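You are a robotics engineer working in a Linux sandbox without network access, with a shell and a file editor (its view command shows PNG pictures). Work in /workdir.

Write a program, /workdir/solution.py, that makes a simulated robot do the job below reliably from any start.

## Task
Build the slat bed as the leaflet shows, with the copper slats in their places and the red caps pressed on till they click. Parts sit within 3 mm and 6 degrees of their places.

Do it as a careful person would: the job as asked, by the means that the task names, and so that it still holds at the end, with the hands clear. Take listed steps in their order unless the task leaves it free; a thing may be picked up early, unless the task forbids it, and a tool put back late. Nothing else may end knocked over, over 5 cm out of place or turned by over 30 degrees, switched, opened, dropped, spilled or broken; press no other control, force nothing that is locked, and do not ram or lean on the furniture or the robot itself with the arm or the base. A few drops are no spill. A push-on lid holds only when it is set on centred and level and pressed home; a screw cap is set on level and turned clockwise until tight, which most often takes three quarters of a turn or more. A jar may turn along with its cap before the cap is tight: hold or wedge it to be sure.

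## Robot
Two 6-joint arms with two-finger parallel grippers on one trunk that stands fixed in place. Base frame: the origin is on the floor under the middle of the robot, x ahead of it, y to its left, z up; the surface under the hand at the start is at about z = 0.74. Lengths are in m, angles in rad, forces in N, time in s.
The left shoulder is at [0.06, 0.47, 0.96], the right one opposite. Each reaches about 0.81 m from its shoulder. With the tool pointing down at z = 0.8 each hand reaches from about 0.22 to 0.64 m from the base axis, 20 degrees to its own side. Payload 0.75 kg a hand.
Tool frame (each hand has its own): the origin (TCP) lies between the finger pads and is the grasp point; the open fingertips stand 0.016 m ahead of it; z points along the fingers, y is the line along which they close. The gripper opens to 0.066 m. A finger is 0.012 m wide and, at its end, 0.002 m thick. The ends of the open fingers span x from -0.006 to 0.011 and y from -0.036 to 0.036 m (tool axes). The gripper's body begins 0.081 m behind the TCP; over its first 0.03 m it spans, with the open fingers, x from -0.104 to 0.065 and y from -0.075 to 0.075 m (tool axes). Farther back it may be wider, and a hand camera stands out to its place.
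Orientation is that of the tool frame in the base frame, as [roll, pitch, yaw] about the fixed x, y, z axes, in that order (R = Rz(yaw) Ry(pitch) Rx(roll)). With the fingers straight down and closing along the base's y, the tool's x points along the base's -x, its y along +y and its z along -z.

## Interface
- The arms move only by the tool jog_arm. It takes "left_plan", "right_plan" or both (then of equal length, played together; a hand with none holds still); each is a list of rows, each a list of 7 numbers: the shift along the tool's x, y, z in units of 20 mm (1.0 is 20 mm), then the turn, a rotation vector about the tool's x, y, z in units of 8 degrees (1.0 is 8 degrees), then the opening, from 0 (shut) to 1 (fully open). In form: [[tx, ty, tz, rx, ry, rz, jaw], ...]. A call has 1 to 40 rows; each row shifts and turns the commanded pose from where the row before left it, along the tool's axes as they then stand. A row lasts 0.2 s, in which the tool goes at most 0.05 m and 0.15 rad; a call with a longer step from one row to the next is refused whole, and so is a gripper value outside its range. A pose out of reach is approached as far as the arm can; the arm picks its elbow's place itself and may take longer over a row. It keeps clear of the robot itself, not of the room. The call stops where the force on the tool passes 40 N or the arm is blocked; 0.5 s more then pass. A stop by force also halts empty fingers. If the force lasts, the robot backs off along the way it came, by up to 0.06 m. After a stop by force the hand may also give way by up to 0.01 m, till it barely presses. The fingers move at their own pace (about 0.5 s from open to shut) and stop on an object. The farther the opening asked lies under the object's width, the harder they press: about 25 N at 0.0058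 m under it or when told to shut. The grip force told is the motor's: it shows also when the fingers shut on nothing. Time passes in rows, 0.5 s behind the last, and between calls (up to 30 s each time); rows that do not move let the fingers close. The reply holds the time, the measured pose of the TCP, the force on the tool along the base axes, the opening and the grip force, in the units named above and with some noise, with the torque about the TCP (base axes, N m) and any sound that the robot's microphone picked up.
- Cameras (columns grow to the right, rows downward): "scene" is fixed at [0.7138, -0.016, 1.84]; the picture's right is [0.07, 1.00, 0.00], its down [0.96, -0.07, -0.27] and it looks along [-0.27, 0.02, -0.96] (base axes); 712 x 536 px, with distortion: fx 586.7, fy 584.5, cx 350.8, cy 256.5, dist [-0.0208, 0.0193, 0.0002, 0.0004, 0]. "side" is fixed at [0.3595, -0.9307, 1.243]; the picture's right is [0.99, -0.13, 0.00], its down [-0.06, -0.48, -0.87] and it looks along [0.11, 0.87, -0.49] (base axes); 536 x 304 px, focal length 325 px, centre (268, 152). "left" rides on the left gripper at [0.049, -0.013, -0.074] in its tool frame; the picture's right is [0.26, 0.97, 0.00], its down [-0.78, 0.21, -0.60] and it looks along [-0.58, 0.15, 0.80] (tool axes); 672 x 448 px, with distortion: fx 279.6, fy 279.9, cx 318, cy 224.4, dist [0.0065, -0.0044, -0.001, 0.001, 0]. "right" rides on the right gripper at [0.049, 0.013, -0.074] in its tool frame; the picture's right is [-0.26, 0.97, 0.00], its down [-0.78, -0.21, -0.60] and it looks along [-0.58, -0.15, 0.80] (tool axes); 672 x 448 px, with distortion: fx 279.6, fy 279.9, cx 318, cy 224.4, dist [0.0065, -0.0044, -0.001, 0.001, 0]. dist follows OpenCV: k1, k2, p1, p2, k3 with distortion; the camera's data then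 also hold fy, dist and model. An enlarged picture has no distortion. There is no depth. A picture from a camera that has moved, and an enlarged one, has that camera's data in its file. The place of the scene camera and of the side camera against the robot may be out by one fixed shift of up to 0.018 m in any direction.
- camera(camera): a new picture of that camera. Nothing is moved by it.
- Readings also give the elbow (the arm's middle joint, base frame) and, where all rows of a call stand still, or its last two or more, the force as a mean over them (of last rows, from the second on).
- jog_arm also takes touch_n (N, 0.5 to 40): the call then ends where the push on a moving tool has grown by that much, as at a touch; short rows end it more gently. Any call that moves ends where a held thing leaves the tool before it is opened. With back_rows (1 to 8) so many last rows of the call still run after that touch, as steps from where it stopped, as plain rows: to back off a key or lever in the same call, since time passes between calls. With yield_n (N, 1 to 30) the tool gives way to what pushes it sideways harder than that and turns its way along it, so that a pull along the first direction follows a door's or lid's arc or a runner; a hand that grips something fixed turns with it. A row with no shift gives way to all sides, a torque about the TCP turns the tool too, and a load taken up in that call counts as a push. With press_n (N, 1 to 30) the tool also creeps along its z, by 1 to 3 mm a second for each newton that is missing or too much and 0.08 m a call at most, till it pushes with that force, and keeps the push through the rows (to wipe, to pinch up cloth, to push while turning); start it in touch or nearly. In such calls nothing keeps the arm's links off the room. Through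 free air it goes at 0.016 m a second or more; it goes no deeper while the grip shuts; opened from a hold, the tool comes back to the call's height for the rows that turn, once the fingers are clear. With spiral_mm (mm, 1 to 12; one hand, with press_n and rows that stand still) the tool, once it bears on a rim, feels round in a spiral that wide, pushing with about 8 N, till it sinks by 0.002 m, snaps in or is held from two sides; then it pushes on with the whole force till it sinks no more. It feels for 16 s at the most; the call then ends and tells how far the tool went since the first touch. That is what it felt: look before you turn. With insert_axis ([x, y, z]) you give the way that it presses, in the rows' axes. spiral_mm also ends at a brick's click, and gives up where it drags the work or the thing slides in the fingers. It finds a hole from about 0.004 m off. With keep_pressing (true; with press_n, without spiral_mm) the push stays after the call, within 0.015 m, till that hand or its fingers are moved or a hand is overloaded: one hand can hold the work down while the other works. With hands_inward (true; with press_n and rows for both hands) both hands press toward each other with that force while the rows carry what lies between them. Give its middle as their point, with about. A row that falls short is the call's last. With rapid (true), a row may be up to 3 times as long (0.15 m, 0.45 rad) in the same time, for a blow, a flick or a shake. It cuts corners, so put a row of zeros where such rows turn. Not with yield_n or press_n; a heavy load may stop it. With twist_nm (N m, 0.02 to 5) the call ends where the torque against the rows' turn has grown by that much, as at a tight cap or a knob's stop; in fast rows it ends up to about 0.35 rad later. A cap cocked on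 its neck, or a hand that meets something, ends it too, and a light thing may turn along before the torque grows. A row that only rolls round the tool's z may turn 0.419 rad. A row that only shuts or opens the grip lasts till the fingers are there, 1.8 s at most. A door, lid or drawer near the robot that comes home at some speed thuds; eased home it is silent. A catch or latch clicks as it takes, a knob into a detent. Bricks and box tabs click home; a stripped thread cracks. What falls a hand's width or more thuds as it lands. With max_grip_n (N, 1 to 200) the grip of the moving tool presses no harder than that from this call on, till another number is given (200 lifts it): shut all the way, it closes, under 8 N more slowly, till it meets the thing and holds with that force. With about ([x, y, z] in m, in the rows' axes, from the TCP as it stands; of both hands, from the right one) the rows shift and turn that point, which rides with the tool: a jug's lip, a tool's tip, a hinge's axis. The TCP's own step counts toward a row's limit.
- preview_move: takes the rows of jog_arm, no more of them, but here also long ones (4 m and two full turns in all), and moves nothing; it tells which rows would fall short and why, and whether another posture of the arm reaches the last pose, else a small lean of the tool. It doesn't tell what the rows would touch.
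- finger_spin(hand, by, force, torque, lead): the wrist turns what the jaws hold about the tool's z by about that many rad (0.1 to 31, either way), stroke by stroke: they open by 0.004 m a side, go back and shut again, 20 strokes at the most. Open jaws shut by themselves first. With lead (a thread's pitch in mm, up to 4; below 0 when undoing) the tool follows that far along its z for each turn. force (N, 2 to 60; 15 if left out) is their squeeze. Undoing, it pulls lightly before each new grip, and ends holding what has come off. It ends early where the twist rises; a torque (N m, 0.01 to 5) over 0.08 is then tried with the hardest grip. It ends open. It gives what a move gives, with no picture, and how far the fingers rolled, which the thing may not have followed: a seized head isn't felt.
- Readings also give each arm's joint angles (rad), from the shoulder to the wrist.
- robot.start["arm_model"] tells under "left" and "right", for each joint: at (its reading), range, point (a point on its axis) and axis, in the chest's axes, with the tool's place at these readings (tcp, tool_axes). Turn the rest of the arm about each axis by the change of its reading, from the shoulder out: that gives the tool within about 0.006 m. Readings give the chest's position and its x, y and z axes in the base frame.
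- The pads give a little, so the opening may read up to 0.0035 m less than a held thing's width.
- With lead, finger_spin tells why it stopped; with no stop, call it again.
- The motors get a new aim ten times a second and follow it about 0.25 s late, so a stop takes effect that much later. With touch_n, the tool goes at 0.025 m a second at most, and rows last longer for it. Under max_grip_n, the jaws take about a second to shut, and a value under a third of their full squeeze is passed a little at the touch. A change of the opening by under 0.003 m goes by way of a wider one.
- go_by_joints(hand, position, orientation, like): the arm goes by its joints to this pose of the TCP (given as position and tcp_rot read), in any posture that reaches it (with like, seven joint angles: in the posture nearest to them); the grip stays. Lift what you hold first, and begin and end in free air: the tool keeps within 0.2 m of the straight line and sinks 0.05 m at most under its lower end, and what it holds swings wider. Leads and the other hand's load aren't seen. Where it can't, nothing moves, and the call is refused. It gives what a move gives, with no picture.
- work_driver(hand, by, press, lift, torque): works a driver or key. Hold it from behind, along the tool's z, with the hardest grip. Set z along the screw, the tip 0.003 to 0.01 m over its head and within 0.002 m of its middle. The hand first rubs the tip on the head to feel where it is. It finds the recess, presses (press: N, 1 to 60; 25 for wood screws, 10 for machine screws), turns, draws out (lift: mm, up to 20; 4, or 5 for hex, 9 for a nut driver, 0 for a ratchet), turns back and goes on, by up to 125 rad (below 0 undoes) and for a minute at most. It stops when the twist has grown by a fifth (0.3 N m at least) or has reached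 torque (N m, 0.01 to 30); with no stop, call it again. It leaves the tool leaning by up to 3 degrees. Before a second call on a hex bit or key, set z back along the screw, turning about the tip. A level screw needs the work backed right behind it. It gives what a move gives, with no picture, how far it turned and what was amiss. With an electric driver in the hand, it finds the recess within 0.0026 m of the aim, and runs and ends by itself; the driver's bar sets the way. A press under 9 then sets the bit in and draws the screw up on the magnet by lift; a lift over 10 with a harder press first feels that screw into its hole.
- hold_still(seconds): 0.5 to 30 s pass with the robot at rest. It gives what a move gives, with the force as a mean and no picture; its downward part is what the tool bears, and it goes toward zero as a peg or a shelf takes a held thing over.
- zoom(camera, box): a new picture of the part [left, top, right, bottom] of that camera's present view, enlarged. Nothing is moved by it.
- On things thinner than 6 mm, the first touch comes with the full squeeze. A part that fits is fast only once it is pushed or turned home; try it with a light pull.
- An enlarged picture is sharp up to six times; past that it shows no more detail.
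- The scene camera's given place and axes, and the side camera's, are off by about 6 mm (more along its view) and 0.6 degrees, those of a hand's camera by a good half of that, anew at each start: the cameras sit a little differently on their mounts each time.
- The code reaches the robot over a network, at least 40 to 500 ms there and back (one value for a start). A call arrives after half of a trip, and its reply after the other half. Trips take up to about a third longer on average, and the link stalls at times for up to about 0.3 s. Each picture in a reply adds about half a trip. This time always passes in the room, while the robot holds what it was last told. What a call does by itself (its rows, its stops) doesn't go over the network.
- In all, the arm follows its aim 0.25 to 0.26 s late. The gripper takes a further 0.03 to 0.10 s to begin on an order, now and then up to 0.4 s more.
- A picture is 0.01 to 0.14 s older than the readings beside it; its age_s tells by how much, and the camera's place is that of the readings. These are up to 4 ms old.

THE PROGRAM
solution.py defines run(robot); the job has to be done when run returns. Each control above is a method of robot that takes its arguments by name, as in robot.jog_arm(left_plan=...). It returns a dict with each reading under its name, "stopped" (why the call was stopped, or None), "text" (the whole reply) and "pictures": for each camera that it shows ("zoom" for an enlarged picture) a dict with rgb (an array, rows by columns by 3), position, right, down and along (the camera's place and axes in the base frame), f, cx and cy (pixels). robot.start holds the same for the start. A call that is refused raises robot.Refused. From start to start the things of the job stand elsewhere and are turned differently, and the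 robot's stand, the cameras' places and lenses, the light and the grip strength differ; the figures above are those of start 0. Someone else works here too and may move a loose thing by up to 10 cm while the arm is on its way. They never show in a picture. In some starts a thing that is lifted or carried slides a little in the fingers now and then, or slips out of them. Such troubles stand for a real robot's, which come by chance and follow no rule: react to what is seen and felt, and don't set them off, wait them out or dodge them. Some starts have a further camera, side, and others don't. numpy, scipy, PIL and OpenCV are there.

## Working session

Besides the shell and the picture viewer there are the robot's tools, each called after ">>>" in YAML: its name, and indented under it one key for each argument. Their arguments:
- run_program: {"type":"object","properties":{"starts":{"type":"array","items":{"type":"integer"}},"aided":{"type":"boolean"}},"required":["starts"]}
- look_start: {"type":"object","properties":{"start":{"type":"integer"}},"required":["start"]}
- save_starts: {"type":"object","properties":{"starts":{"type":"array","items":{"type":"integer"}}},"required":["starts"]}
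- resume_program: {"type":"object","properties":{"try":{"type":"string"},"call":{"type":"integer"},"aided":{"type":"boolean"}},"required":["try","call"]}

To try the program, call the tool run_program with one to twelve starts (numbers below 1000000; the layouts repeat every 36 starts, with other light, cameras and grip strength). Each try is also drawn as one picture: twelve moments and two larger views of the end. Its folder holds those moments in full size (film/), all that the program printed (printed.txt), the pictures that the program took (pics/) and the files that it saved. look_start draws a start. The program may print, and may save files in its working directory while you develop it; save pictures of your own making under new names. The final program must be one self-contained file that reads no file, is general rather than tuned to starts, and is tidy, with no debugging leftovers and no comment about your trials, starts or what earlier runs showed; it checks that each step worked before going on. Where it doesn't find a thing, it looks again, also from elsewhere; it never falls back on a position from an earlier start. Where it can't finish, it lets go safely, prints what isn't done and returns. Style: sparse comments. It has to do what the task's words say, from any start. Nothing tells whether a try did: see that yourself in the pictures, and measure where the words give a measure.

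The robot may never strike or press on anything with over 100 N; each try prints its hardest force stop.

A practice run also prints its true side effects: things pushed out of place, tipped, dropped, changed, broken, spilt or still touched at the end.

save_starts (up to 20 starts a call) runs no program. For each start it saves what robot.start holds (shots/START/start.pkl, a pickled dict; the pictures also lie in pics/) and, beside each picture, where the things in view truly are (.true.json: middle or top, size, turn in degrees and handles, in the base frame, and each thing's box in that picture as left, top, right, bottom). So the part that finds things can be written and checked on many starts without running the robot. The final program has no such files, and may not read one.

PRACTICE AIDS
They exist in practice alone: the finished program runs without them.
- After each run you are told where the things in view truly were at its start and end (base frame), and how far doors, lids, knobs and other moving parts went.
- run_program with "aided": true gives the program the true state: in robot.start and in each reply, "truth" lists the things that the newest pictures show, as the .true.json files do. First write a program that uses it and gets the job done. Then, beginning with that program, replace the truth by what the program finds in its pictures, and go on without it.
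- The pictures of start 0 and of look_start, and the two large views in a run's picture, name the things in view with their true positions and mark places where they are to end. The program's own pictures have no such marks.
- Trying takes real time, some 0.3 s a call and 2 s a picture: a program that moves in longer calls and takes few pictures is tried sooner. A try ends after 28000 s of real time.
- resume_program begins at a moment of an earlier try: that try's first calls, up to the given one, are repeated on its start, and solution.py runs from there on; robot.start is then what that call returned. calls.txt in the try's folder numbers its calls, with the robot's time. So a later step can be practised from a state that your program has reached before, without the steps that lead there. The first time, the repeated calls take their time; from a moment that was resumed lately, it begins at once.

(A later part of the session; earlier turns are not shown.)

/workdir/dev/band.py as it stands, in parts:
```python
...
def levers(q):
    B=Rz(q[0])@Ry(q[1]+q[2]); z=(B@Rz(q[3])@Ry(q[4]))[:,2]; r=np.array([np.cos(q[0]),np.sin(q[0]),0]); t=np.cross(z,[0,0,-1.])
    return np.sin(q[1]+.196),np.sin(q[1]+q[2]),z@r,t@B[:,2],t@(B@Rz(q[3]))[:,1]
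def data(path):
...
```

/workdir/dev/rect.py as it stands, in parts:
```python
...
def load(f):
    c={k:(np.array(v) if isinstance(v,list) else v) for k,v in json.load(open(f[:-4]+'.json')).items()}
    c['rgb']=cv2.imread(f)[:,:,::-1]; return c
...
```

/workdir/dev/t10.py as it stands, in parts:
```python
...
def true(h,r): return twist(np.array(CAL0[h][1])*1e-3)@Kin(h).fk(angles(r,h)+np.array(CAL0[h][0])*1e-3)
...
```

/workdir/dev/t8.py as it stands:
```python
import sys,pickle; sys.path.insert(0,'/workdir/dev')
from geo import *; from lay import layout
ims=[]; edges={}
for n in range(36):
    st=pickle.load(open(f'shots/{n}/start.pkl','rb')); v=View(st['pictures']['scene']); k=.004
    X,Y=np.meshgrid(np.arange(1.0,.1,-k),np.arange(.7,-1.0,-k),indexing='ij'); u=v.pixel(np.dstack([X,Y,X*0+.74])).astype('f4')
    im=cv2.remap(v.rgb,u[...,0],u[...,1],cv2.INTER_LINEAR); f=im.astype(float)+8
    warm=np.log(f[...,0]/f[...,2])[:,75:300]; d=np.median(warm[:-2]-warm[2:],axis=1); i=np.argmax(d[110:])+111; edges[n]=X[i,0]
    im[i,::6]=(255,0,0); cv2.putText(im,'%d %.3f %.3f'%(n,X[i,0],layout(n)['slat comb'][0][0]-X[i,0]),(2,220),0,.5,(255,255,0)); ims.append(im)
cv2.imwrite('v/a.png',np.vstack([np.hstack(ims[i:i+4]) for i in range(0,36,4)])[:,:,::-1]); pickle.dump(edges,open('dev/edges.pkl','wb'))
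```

View /workdir/v/a.png

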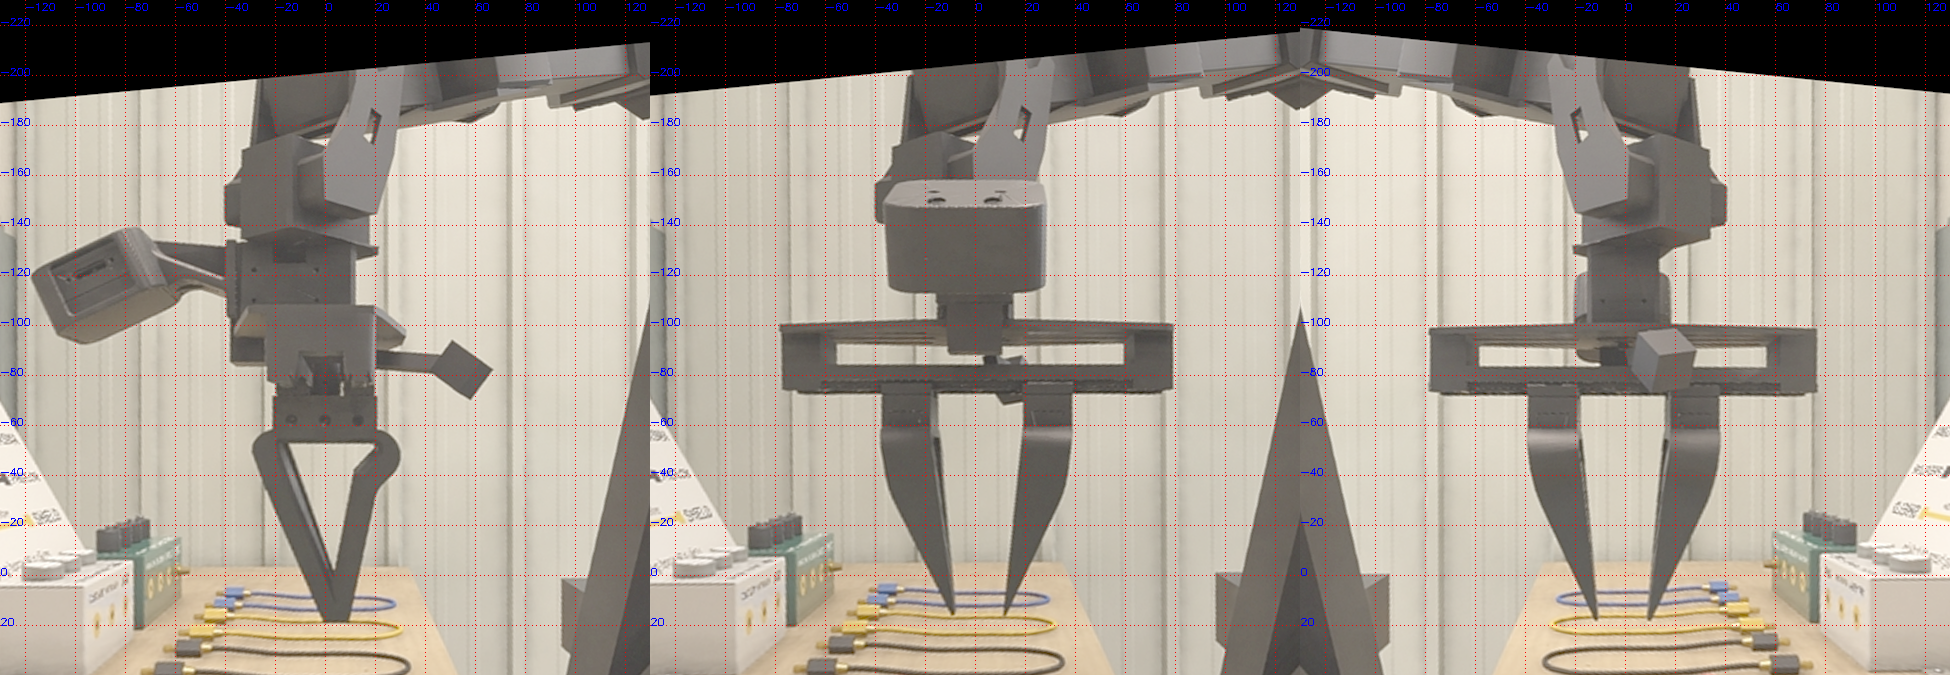

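```bash
cd /workdir
ls runs/00[3789]*/pics/*.png | wc -l; for d in runs/003* runs/007* runs/008* runs/009*; do echo $d; ls $d/pics | grep png | tr '\n' ' '; echo; done; cat dev/mont.py; python - <<'E'
import pickle
st,log=pickle.load(open('/workdir/runs/013_start0/log.pkl','rb'))
print([ (k,type(v).__name__) for k,v in st.items()])
print(log[22]['reply']['text']); print(log[6]['reply']['text'], log[6]['reply'].keys(), {k:v for k,v in log[6]['reply']['pictures']['zoom'].items() if k!='rgb'},log[6]['reply']['pictures']['zoom']['rgb'].shape, log[7]['reply']['pictures']['zoom']['rgb'].shape)
print(st['arm_model']['left'])
E
```

```text
169
runs/003_start14
000_left.png 000_right.png 000_scene.png 000_side.png 001_zoom.png 002_zoom.png 003_zoom.png 004_zoom.png 005_zoom.png 006_zoom.png 007_zoom.png 008_zoom.png 009_zoom.png 010_zoom.png 011_zoom.png 012_zoom.png 
runs/007_start0
000_left.png 000_right.png 000_scene.png 000_side.png 005_right.png 006_zoom.png 008_right.png 009_zoom.png 012_right.png 013_zoom.png 015_right.png 016_zoom.png 018_zoom.png 022_right.png 023_zoom.png 024_zoom.png 029_left.png 030_zoom.png 031_zoom.png 035_left.png 036_zoom.png 038_left.png 039_zoom.png 041_left.png 
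runs/008_start0
000_left.png 000_right.png 000_scene.png 000_side.png 006_scene.png 007_zoom.png 008_zoom.png 009_zoom.png 010_zoom.png 011_zoom.png 012_zoom.png 013_zoom.png 014_zoom.png 015_zoom.png 016_zoom.png 019_right.png 021_right.png 024_right.png 026_right.png 029_right.png 031_right.png 034_right.png 036_right.png 039_right.png 042_right.png 045_right.png 048_right.png 052_right.png 055_right.png 058_right.png 062_right.png 065_right.png 068_right.png 071_right.png 075_right.png 078_right.png 081_right.png 084_right.png 087_right.png 090_right.png 092_right.png 095_right.png 097_right.png 100_right.png 102_right.png 104_right.png 107_right.png 110_right.png 112_right.png 114_right.png 117_right.png 119_right.png 122_right.png 124_right.png 127_right.png 129_right.png 132_right.png 135_right.png 136_zoom.png 137_zoom.png 141_right.png 142_zoom.png 143_zoom.png 146_right.png 147_zoom.png 148_zoom.png 153_left.png 155_left.png 158_left.png 160_left.png 162_left.png 165_left.png 167_left.png 170_left.png 172_left.png 174_left.png 177_left.png 181_left.png 184_left.png 187_left.png 190_left.png 193_left.png 196_left.png 199_left.png 203_left.png 206_left.png 209_left.png 212_left.png 214_left.png 216_left.png 219_left.png 221_left.png 223_left.png 225_left.png 228_left.png 230_left.png 232_left.png 234_left.png 237_left.png 239_left.png 241_left.png 243_left.png 245_left.png 248_left.png 250_left.png 252_left.png 254_left.png 256_left.png 
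runs/009_start0
000_left.png 000_right.png 000_scene.png 000_side.png 010_right.png 014_right.png 017_right.png 018_side.png 027_right.png 028_zoom.png 033_zoom.png 042_right.png 045_right.png 048_right.png 049_side.png 058_right.png 059_zoom.png 060_zoom.png 063_right.png 067_zoom.png 075_right.png 
import sys,glob
from PIL import Image, ImageDraw
out=sys.argv[1]; nc=int(sys.argv[2]); sc=float(sys.argv[3]); fs=sys.argv[4:]
ims=[Image.open(f).convert('RGB') for f in fs]
ims=[i.resize((int(i.width*sc),int(i.height*sc)),Image.LANCZOS) for i in ims]
w=max(i.width for i in ims); h=max(i.height for i in ims)
W=Image.new('RGB',(w*nc,h*((len(ims)+nc-1)//nc)))
for k,(i,f) in enumerate(zip(ims,fs)):
    ImageDraw.Draw(i).text((3,3),f.split('/')[-1],fill=(255,255,0)); W.paste(i,((k%nc)*w,(k//nc)*h))
W.save(out)
[('stopped', 'NoneType'), ('text', 'str'), ('time', 'float'), ('left_position', 'list'), ('left_tcp_rot', 'list'), ('left_force', 'list'), ('left_ft_torque', 'list'), ('left_opening', 'float'), ('left_grasp_force', 'float'), ('left_joint angles', 'list'), ('left_elbow', 'list'), ('right_position', 'list'), ('right_tcp_rot', 'list'), ('right_force', 'list'), ('right_ft_torque', 'list'), ('right_opening', 'float'), ('right_grasp_force', 'float'), ('right_joint angles', 'list'), ('right_elbow', 'list'), ('chest position', 'list'), ('chest axes', 'list'), ('pictures', 'dict'), ('arm_model', 'dict')]
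time: 39.1
left_position: [0.3887, 0.0541, 0.7754]
left_tcp_rot: [-3.061, 0.248, -2.463]
left_force: [-2.1, 2.7, 6.7]
left_mean force: [-2.7, 2.84, 6.24]
left_ft_torque: [0.04, 0.12, -0.01]
left_opening: 0.0039
left_grasp_force: 25.1
left_joint angles: [0.997, 0.817, 0.0, 1.293, -0.304, 0.998, 1.826]
left_elbow: [0.2006, 0.2521, 1.1233]
right_position: [0.3328, -0.0924, 0.781]
right_tcp_rot: [3.121, 0.274, -0.949]
right_force: [-1.2, -2.0, 7.8]
right_mean force: [-0.96, -1.37, 6.75]
right_ft_torque: [-0.2, -0.08, 0.12]
right_opening: 0.016
right_grasp_force: 25.4
right_joint angles: [0.829, 0.635, 0.0, 1.635, 0.358, 0.867, -1.599]
right_elbow: [0.2119, -0.3036, 1.1615]
right joints allow a turn about the tool's z of: [4.538, -1.396]
chest position: [-0.0002, 0.0, 0.96]
chest axes: [[1.0, 0.0, 0.0003], [0.0, 1.0, 0.0], [-0.0003, 0.0, 1.0]]Traceback (most recent call last):
  File "<stdin>", line 4, in <module>
KeyError: 'zoom'
```

```bash
cd /workdir; python - <<'E'
import pickle
st,log=pickle.load(open('/workdir/runs/013_start0/log.pkl','rb'))
for e in log:
    if e['name']=='zoom': z=e['reply']['pictures']['zoom']; print(e['args'],e['reply']['text'],{k:v for k,v in z.items() if k!='rgb'},z['rgb'].shape); 
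    if e['n']>9: break
print(st['arm_model']['left'])
print({k:v for k,v in st['pictures']['left'].items() if k!='rgb'})
E
P=runs/008_start0/pics; python dev/mont.py v/a.png 3 0.9 $P/007_zoom.png $P/009_zoom.png $P/011_zoom.png $P/013_zoom.png $P/245_left.png $P/254_left.png
```

```text
{'camera': 'left', 'box': [69.408984720668, 168.15392763557293, 429.408984720668, 408.1539276355729]} 1.86 times; it has an f, cx and cy of its own {'position': array([0.3615, 0.2465, 0.9528]), 'right': array([ 0.9502,  0.2742, -0.1477]), 'down': array([ 0.1968, -0.1614,  0.9671]), 'along': array([ 0.2413, -0.948 , -0.2074]), 'f': 521.1, 'cx': 464.7, 'cy': 104.5, 'age_s': 0.025} (448, 672, 3)
{'camera': 'scene', 'box': [179.7590962533278, 138.1638740635589, 359.7590962533278, 273.16387406355886]} 3.94 times; it has an f, cx and cy of its own {'position': array([ 0.7138, -0.016 ,  1.84  ]), 'right': array([0.0722, 0.9974, 0.    ]), 'down': array([ 0.9609, -0.0695, -0.2682]), 'along': array([-0.2675,  0.0194, -0.9634]), 'f': 2313.7, 'cx': 676.3, 'cy': 471.0, 'age_s': 0.034} (539, 712, 3)
{'camera': 'left', 'box': [69.4668143794226, 168.85468360003506, 429.4668143794226, 408.85468360003506]} 1.86 times; it has an f, cx and cy of its own {'position': array([0.3611, 0.2464, 0.9522]), 'right': array([ 0.9499,  0.2747, -0.1491]), 'down': array([ 0.1986, -0.1621,  0.9666]), 'along': array([ 0.2414, -0.9478, -0.2086]), 'f': 521.1, 'cx': 464.5, 'cy': 103.1, 'age_s': 0.041} (448, 672, 3)
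{'at': [0.70546, 0.1131, 0.0, 1.45508, -0.0014, 1.5893, 0.70319], 'range': [[-3.05433, 3.05433], [-1.81514, 1.22173], [0.0, 0.0], [0.03491, 3.10669], [-3.05433, 3.05433], [-1.8326, 2.19911], [-3.05433, 3.05433]], 'point': [[0.06, 0.47, -0.048], [0.06, 0.47, 0.0], [0.06, 0.47, 0.0], [0.1308, 0.4097, 0.2914], [0.2831, 0.28, 0.2918], [0.3592, 0.2152, 0.2921], [0.3581, 0.2164, 0.1874]], 'axis': [[0.0, 0.0, -1.0], [0.6484, 0.7613, 0.0], [0.0, 0.0, 0.0], [0.6484, 0.7613, 0.0], [-0.7613, 0.6484, -0.0025], [0.6484, 0.7613, 0.0014], [0.0114, -0.0115, 0.9999]], 'slides': [False, False, False, False, False, False, False], 'tcp': [0.357, 0.2175, 0.0924], 'tool_axes': [[-0.9999, 0.0013, 0.0106], [0.0014, 0.9999, 0.0114], [-0.0106, 0.0115, -0.9999]]}
{'position': array([0.3091, 0.2031, 1.127 ]), 'right': array([-0.2548,  0.9669,  0.0136]), 'down': array([0.7834, 0.1982, 0.5892]), 'along': array([ 0.567 ,  0.1608, -0.8079]), 'f': 279.6, 'cx': 318.0, 'cy': 224.4, 'fy': 279.9, 'dist': array([ 0.0065, -0.0044, -0.001 ,  0.001 ,  0.    ]), 'model': 'radial', 'age_s': 0.027}
```

View /workdir/v/a.png

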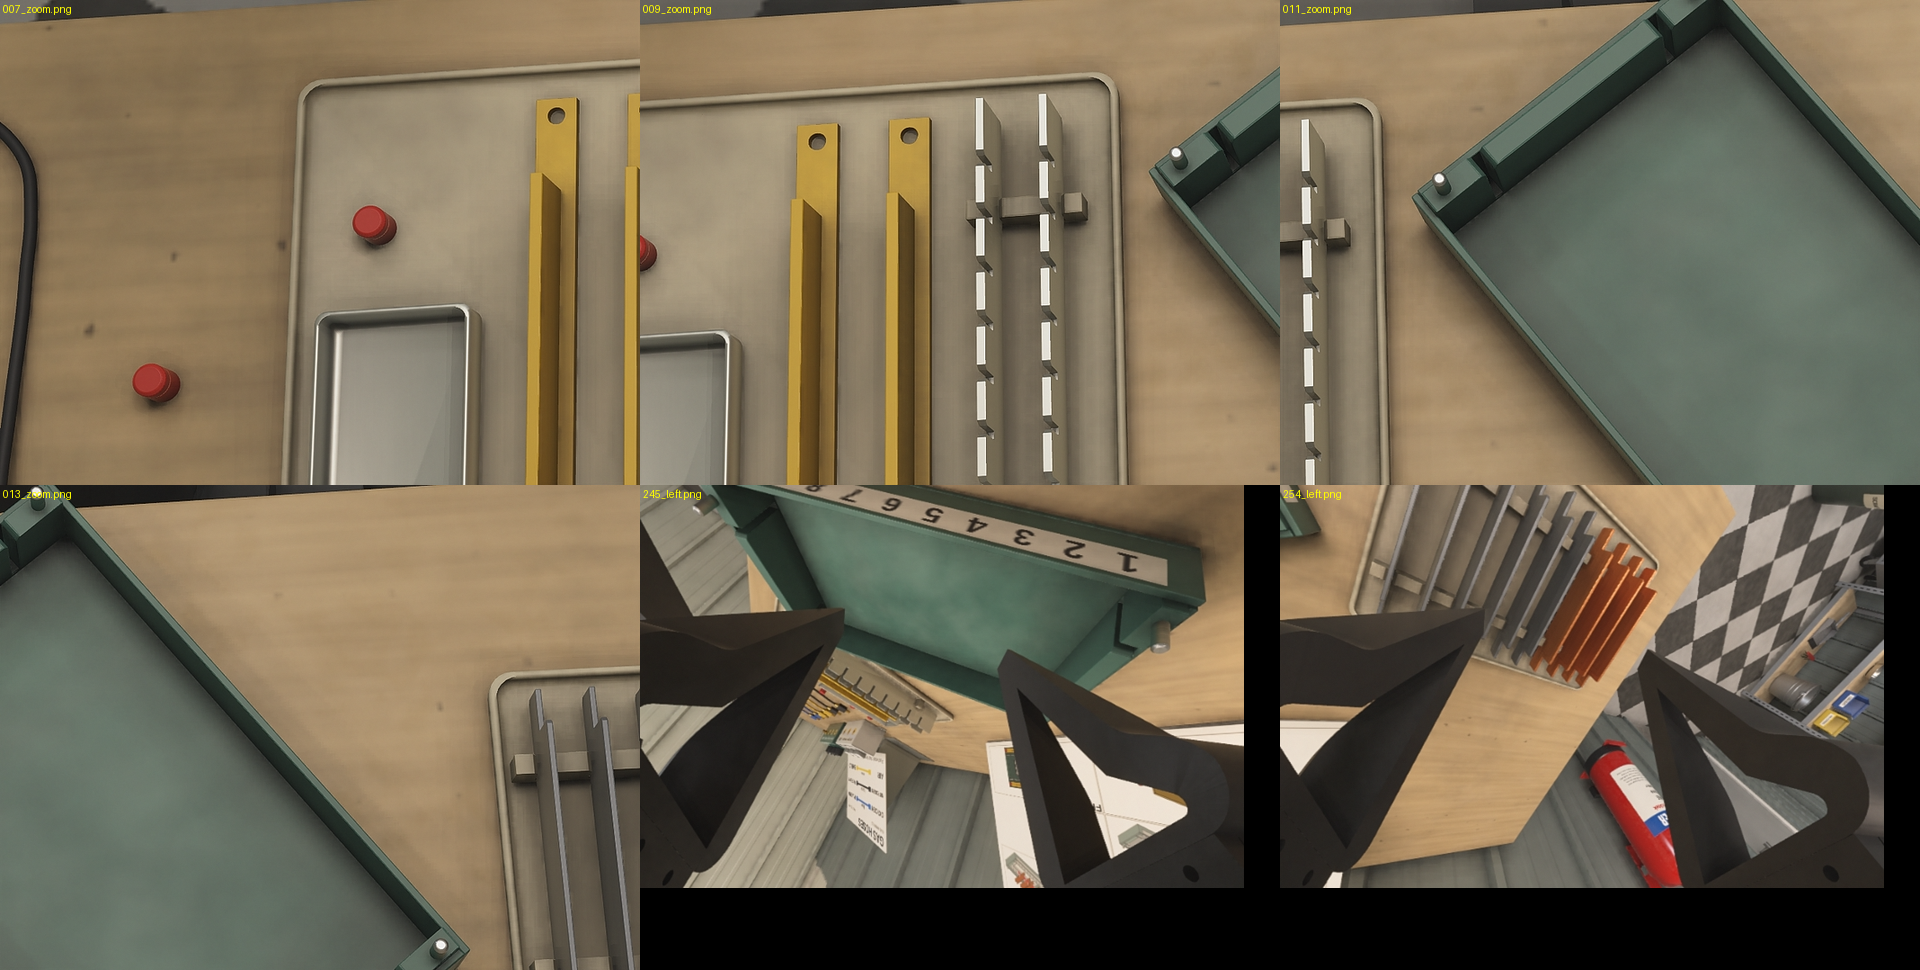

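```bash
cd /workdir; python dev/t8.py
```

```text
(no output)
```

View /workdir/v/a.png

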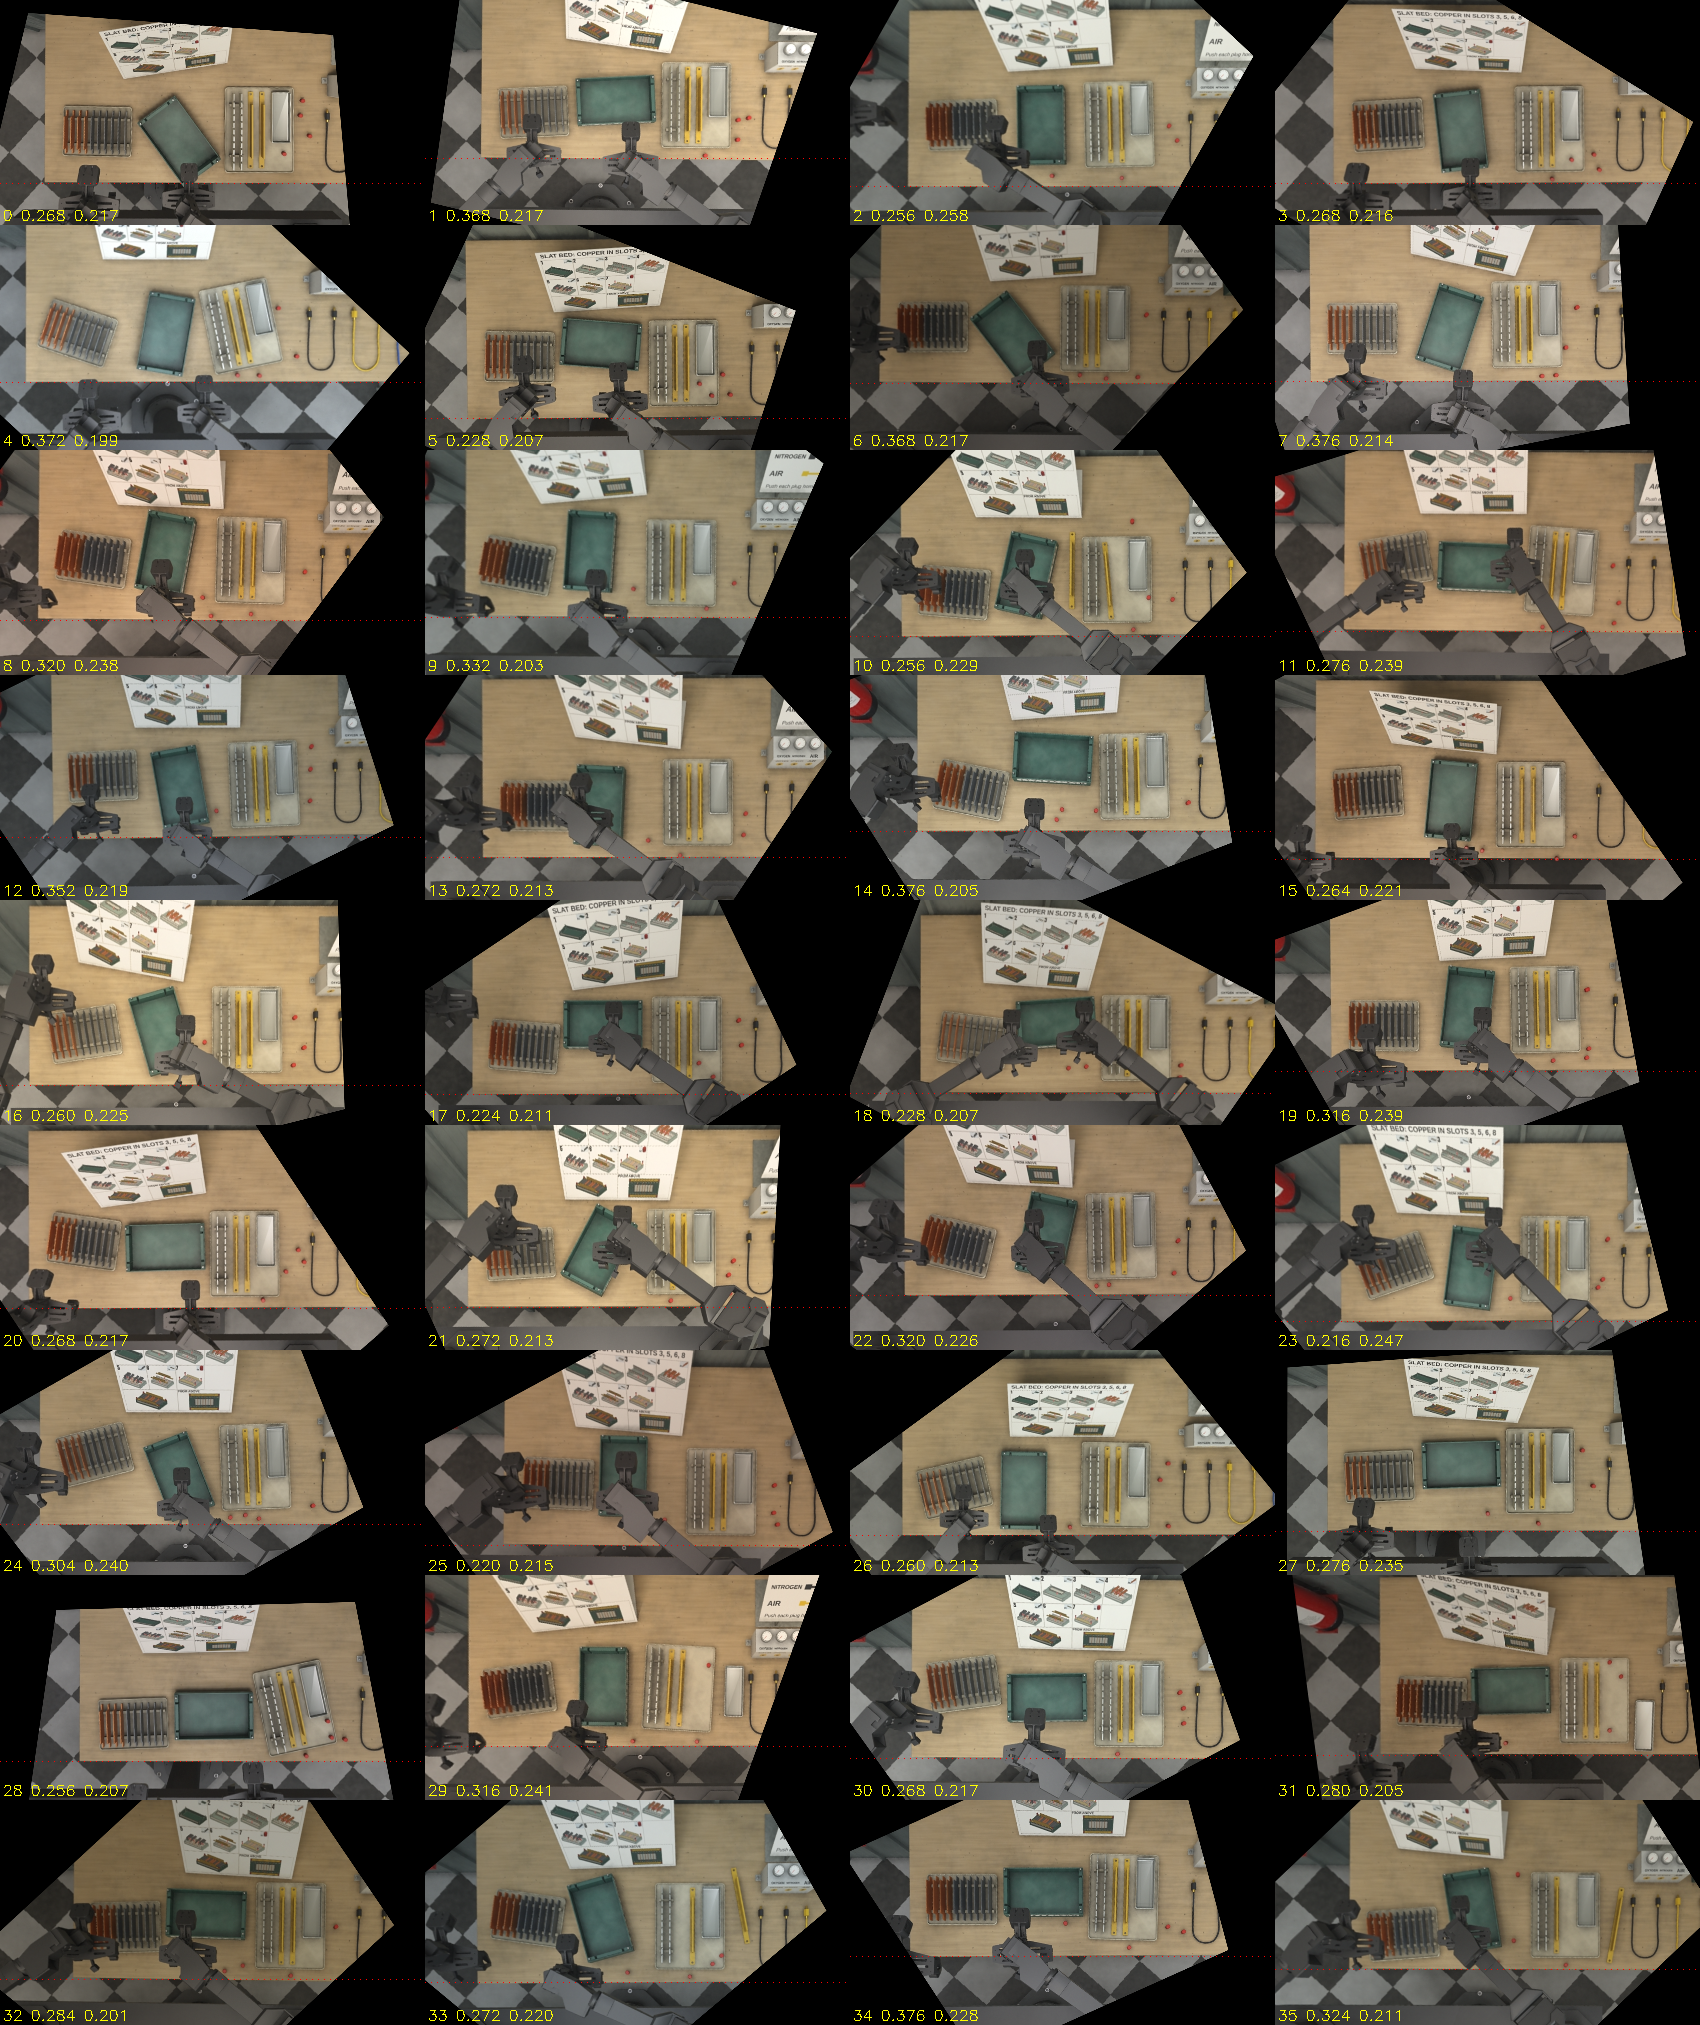

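```bash
cd /workdir; python - <<'E'
import pickle,json,glob,numpy as np
for n in (0,1,2,7,14,23,31):
    st=pickle.load(open(f'shots/{n}/start.pkl','rb'))
    z={t['name']:(t['centre'][2],t.get('size')) for t in json.load(open(f'shots/{n}/pics/000_scene.true.json'))['things']}
    print(n,st['chest position'],st['arm_model']['left']['point'][1],st['arm_model']['right']['point'][1],st['pictures']['scene']['rgb'].shape,st['pictures']['left']['rgb'].shape,round(st['pictures']['left']['f']),z if n==0 else z['slat frame'][0], st['left_position'],st['right_position'])
print(sorted({(pickle.load(open(f'shots/{n}/start.pkl','rb'))['pictures']['scene']['rgb'].shape,pickle.load(open(f'shots/{n}/start.pkl','rb'))['pictures']['left']['rgb'].shape) for n in range(36)}))
print([round(pickle.load(open(f'shots/{n}/start.pkl','rb'))['pictures']['left']['f']) for n in range(36)])
E
cat dev/band.py; grep -h -i -E "stop|sound|held" runs/*/printed.txt | sort | uniq -c | sort -rn | head -8 | cut -c1-400
```

```text
0 [0.0, 0.0, 0.96] [0.06, 0.47, 0.0] [0.06, -0.47, 0.0] (536, 712, 3) (448, 672, 3) 280 {'slat frame': (0.773, [0.304, 0.18, 0.066]), 'slag pan': (0.755, [0.2, 0.074, 0.02]), 'slat comb': (0.768, [0.294, 0.004, 0.039]), 'steel slat': (0.769, [0.17, 0.003, 0.04]), 'copper slat': (0.769, [0.17, 0.003, 0.04]), 'fence': (0.763, [0.304, 0.02, 0.036])} [0.3571, 0.2174, 1.0525] [0.3502, -0.0386, 0.9628]
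1 [0.0001, 0.0, 0.96] [0.06, 0.47, 0.0] [0.06, -0.47, 0.0] (536, 712, 3) (448, 672, 3) 280 0.773 [0.3667, 0.1992, 0.996] [0.3437, -0.0786, 1.023]
2 [-0.0, 0.0001, 0.9601] [0.06, 0.47, 0.0] [0.06, -0.47, 0.0] (536, 712, 3) (448, 672, 3) 280 0.773 [0.4615, 0.335, 1.0215] [0.3501, -0.0406, 0.9624]
7 [-0.0002, 0.0, 0.96] [0.06, 0.47, 0.0] [0.06, -0.47, 0.0] (536, 712, 3) (448, 672, 3) 280 0.773 [0.348, 0.2302, 1.0384] [0.2857, -0.0392, 1.0486]
14 [-0.0001, -0.0001, 0.9601] [0.06, 0.47, 0.0] [0.06, -0.47, 0.0] (536, 712, 3) (448, 672, 3) 280 0.773 [0.4345, 0.2567, 0.9928] [0.2732, -0.0937, 1.061]
23 [0.0002, 0.0003, 0.96] [0.06, 0.47, 0.0] [0.06, -0.47, 0.0] (536, 712, 3) (448, 672, 3) 280 0.773 [0.385, 0.1592, 0.9846] [0.3716, -0.1888, 0.9945]
31 [0.0002, -0.0, 0.96] [0.06, 0.47, 0.0] [0.06, -0.47, 0.0] (536, 712, 3) (448, 672, 3) 280 0.773 [0.2842, 0.0484, 1.0599] [0.3554, -0.2184, 1.0349]
[((536, 712, 3), (448, 672, 3))]
[280, 280, 280, 280, 280, 280, 280, 280, 280, 280, 280, 280, 280, 280, 280, 280, 280, 280, 280, 280, 280, 280, 280, 280, 280, 280, 280, 280, 280, 280, 280, 280, 280, 280, 280, 280]
import sys; sys.path.insert(0,'/workdir/dev')
from lib0 import *
np.set_printoptions(suppress=True,linewidth=200,precision=1)
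def levers(q):
    B=Rz(q[0])@Ry(q[1]+q[2]); z=(B@Rz(q[3])@Ry(q[4]))[:,2]; r=np.array([np.cos(q[0]),np.sin(q[0]),0]); t=np.cross(z,[0,0,-1.])
    return np.sin(q[1]+.196),np.sin(q[1]+q[2]),z@r,t@B[:,2],t@(B@Rz(q[3]))[:,1]
def data(path):
    st,log=pickle.load(open(path,'rb')); D=[]
    for A,B in zip(log,log[1:]):
        if B['name']!='jog_arm': continue
        for h in('left','right'):
            if h+'_plan' not in B['args']: continue
            K=Kin(h); qa=angles(A['last'],h); qb=angles(B['last'],h); c=K.ik(B['cmd'][h]); n=len(B['args'][h+'_plan'])
            D.append((h,qb,qb-qa,qb-c,n))
    return D
if __name__=='__main__':
  D=data(sys.argv[1])
  for h in('right','left'):
    d=[x for x in D if x[0]==h]; q=np.array([x[1] for x in d]); dq=np.array([x[2] for x in d]); e=np.array([x[3] for x in d])*1e3; L=np.array([levers(x) for x in q]); n=np.array([x[4] for x in d])
    for j,cols in enumerate([[],[0,1,2],[1,2],[3],[4],[]]):
        for sg in(1,-1):
            m=sg*dq[:,j]>0.03; A=np.c_[np.ones(m.sum()),L[m][:,cols],abs(dq[m,j])/n[m]/.2]
            x=np.linalg.lstsq(A,e[m,j],rcond=None)[0]; print(h,j+1,sg,m.sum(),x,'rms %.1f of %.1f'%((A@x-e[m,j]).std(),e[m,j].std()),'mean %.1f'%e[m,j].mean())
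      1 {'stopped': None, 'text': '2.97 times; it has an f, cx and cy of its own', '2.97 times; it has an f, cx and cy of its own': ''}
      1 stopped in row 2 (right hand): the force on the tool changed by as much as was asked; the commanded pose now lies on the row's line, as far along as the tool got
      1 stopped in row 2 (left hand): the held thing left the tool; the commanded pose is now the measured one
      1 dt 0.64 [] {'right_position': [0.4502, -0.2005, 0.9335], 'right_tcp_rot': [-3.128, -0.024, -3.14], 'right_force': [-2.6, -2.1, -1.5], 'right_ft_torque': [0.09, -0.25, 0.01], 'right_opening': 0.0, 'right_grasp_force': 18.6} 12.6 stopped in row 2 (right hand): the force on the tool changed by as much as was asked; the commanded pose now lies on the row's line, as far along as the tool got
      1 1.1771562099456787 taken ['stopped', 'text', 'taken', 'pictures']
      1 0.817061185836792 3.00 times; it has an f, cx and cy of its own ['stopped', 'text', '3.00 times; it has an f, cx and cy of its own', 'pictures']
      1 0.29013490676879883 right hand would fall short: row 1 (row 1: the arm is stretched; short by 0.387 m and 0.0 rad; no clear posture reaches the last pose from here) ['stopped', 'text', 'right hand would fall short', 'pictures']
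      1   NOTE stopped in row 4 (right hand): the force on the tool passed its limit at 44 N (the readings are from after the stop); the commanded pose is now the measured one ["right joints allow a turn about the tool's z of: [2.269, -3.84]", 'stops so far: 1, the hardest at 44 N', 'stopped in row 4 (right hand): the force on the tool passed its limit at 44 N (the readings are from after the stop
```

```bash
cd /workdir; cat > dev/t11.py <<'E'
import sys,glob; sys.path.insert(0,'/workdir/dev')
from band import *
D=[]
for f in sorted(glob.glob('runs/0[01][0-9]_*/log.pkl')):
    if f[5:8] in('012','013','005','004','006'): continue
    try: d=data(f); D+=[x+(f,) for x in d]; print(f,len(d))
    except Exception as e: print(f,e)
q=np.array([x[1] for x in D]); dq=np.array([x[2] for x in D]); e=np.array([x[3] for x in D])*1e3; L=np.array([levers(x) for x in q]); n=np.array([x[4] for x in D]); hand=np.array([x[0]=='left' for x in D])
for j,cols in enumerate([[],[0,1,2],[1,2],[3],[4],[]]):
    for sg in(1,-1):
      for nm,lo,hi in(('small',.008,.06),('big',.06,9)):
        m=(sg*dq[:,j]>lo)&(sg*dq[:,j]<hi)&(abs(e[:,j])<60); A=np.c_[np.ones(m.sum()),L[m][:,cols]]; y=e[m,j]; w=np.ones(len(y))
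        for it in range(10):
            x=np.linalg.solve((A.T*w)@A+np.diag([0]+[.1]*len(cols)),(A.T*w)@y); r=y-A@x; w=1/(1+(r/3)**2)
        print(j+1,sg,nm,m.sum(),x,'mad %.1f of %.1f'%(1.48*np.median(abs(r)),y.std()),'med %.1f'%np.median(y),'L-R %.1f'%(np.median(r[hand[m]])-np.median(r[~hand[m]])))
E
python dev/t11.py 2>&1 | grep -v Warn
```

```text
  return _methods._mean(a, axis=axis, dtype=dtype,
  ret = ret.dtype.type(ret / rcount)
runs/007_start0/log.pkl 13
runs/008_start0/log.pkl 119
runs/011_start0/log.pkl 9
runs/011_start7/log.pkl 8
1 1 small 5 [-5.4] mad 4.1 of 5.8 med -5.1 L-R nan
1 1 big 38 [-1.3] mad 2.9 of 3.5 med -1.6 L-R -1.4
1 -1 small 8 [2.9] mad 2.2 of 16.5 med 3.2 L-R -0.7
1 -1 big 42 [0.2] mad 2.7 of 3.5 med -0.0 L-R 1.2
2 1 small 9 [ 5.3 -2.5  1.3  3.6] mad 2.3 of 12.9 med 5.7 L-R 4.0
2 1 big 43 [-5.3  5.6  4.7  8.4] mad 4.5 of 6.8 med 3.5 L-R 5.1
2 -1 small 6 [36.   1.3 -0.9  1. ] mad 2.1 of 5.2 med 35.7 L-R -2.2
2 -1 big 42 [21.9 21.9 -0.5  2.5] mad 3.7 of 9.1 med 31.3 L-R 2.0
3 1 small 9 [-4.   0.9 -5.2] mad 4.0 of 15.7 med -2.8 L-R -18.9
3 1 big 45 [-4.5  4.   4.2] mad 4.9 of 5.7 med -0.6 L-R -4.5
3 -1 small 8 [11.6  0.9  0.9] mad 8.2 of 6.8 med 12.5 L-R -10.1
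3 -1 big 44 [ 8.  10.5 -7.4] mad 7.9 of 9.9 med 17.7 L-R -3.6
4 1 small 13 [-1.1  8.6] mad 3.8 of 5.2 med 1.6 L-R -2.2
4 1 big 40 [-5.   7.6] mad 5.2 of 6.9 med -6.2 L-R -2.8
4 -1 small 9 [0.5 2.9] mad 1.7 of 5.3 med 0.8 L-R -2.0
4 -1 big 39 [3.3 8.2] mad 2.7 of 3.6 med 3.8 L-R -1.8
5 1 small 8 [-0.4  5. ] mad 7.5 of 19.6 med 0.7 L-R -6.1
5 1 big 44 [-7.6  0.8] mad 6.2 of 7.7 med -7.6 L-R 5.2
5 -1 small 12 [2.8 4. ] mad 2.3 of 17.2 med 3.2 L-R 0.2
5 -1 big 45 [4.9 1.8] mad 4.5 of 5.6 med 5.3 L-R 2.3
6 1 small 8 [-0.8] mad 7.5 of 6.1 med -1.3 L-R 13.4
6 1 big 43 [-5.] mad 5.0 of 4.9 med -4.8 L-R 3.8
6 -1 small 5 [-10.5] mad 16.4 of 22.4 med -10.7 L-R -11.7
6 -1 big 51 [5.2] mad 3.2 of 5.3 med 5.3 L-R -0.1
```

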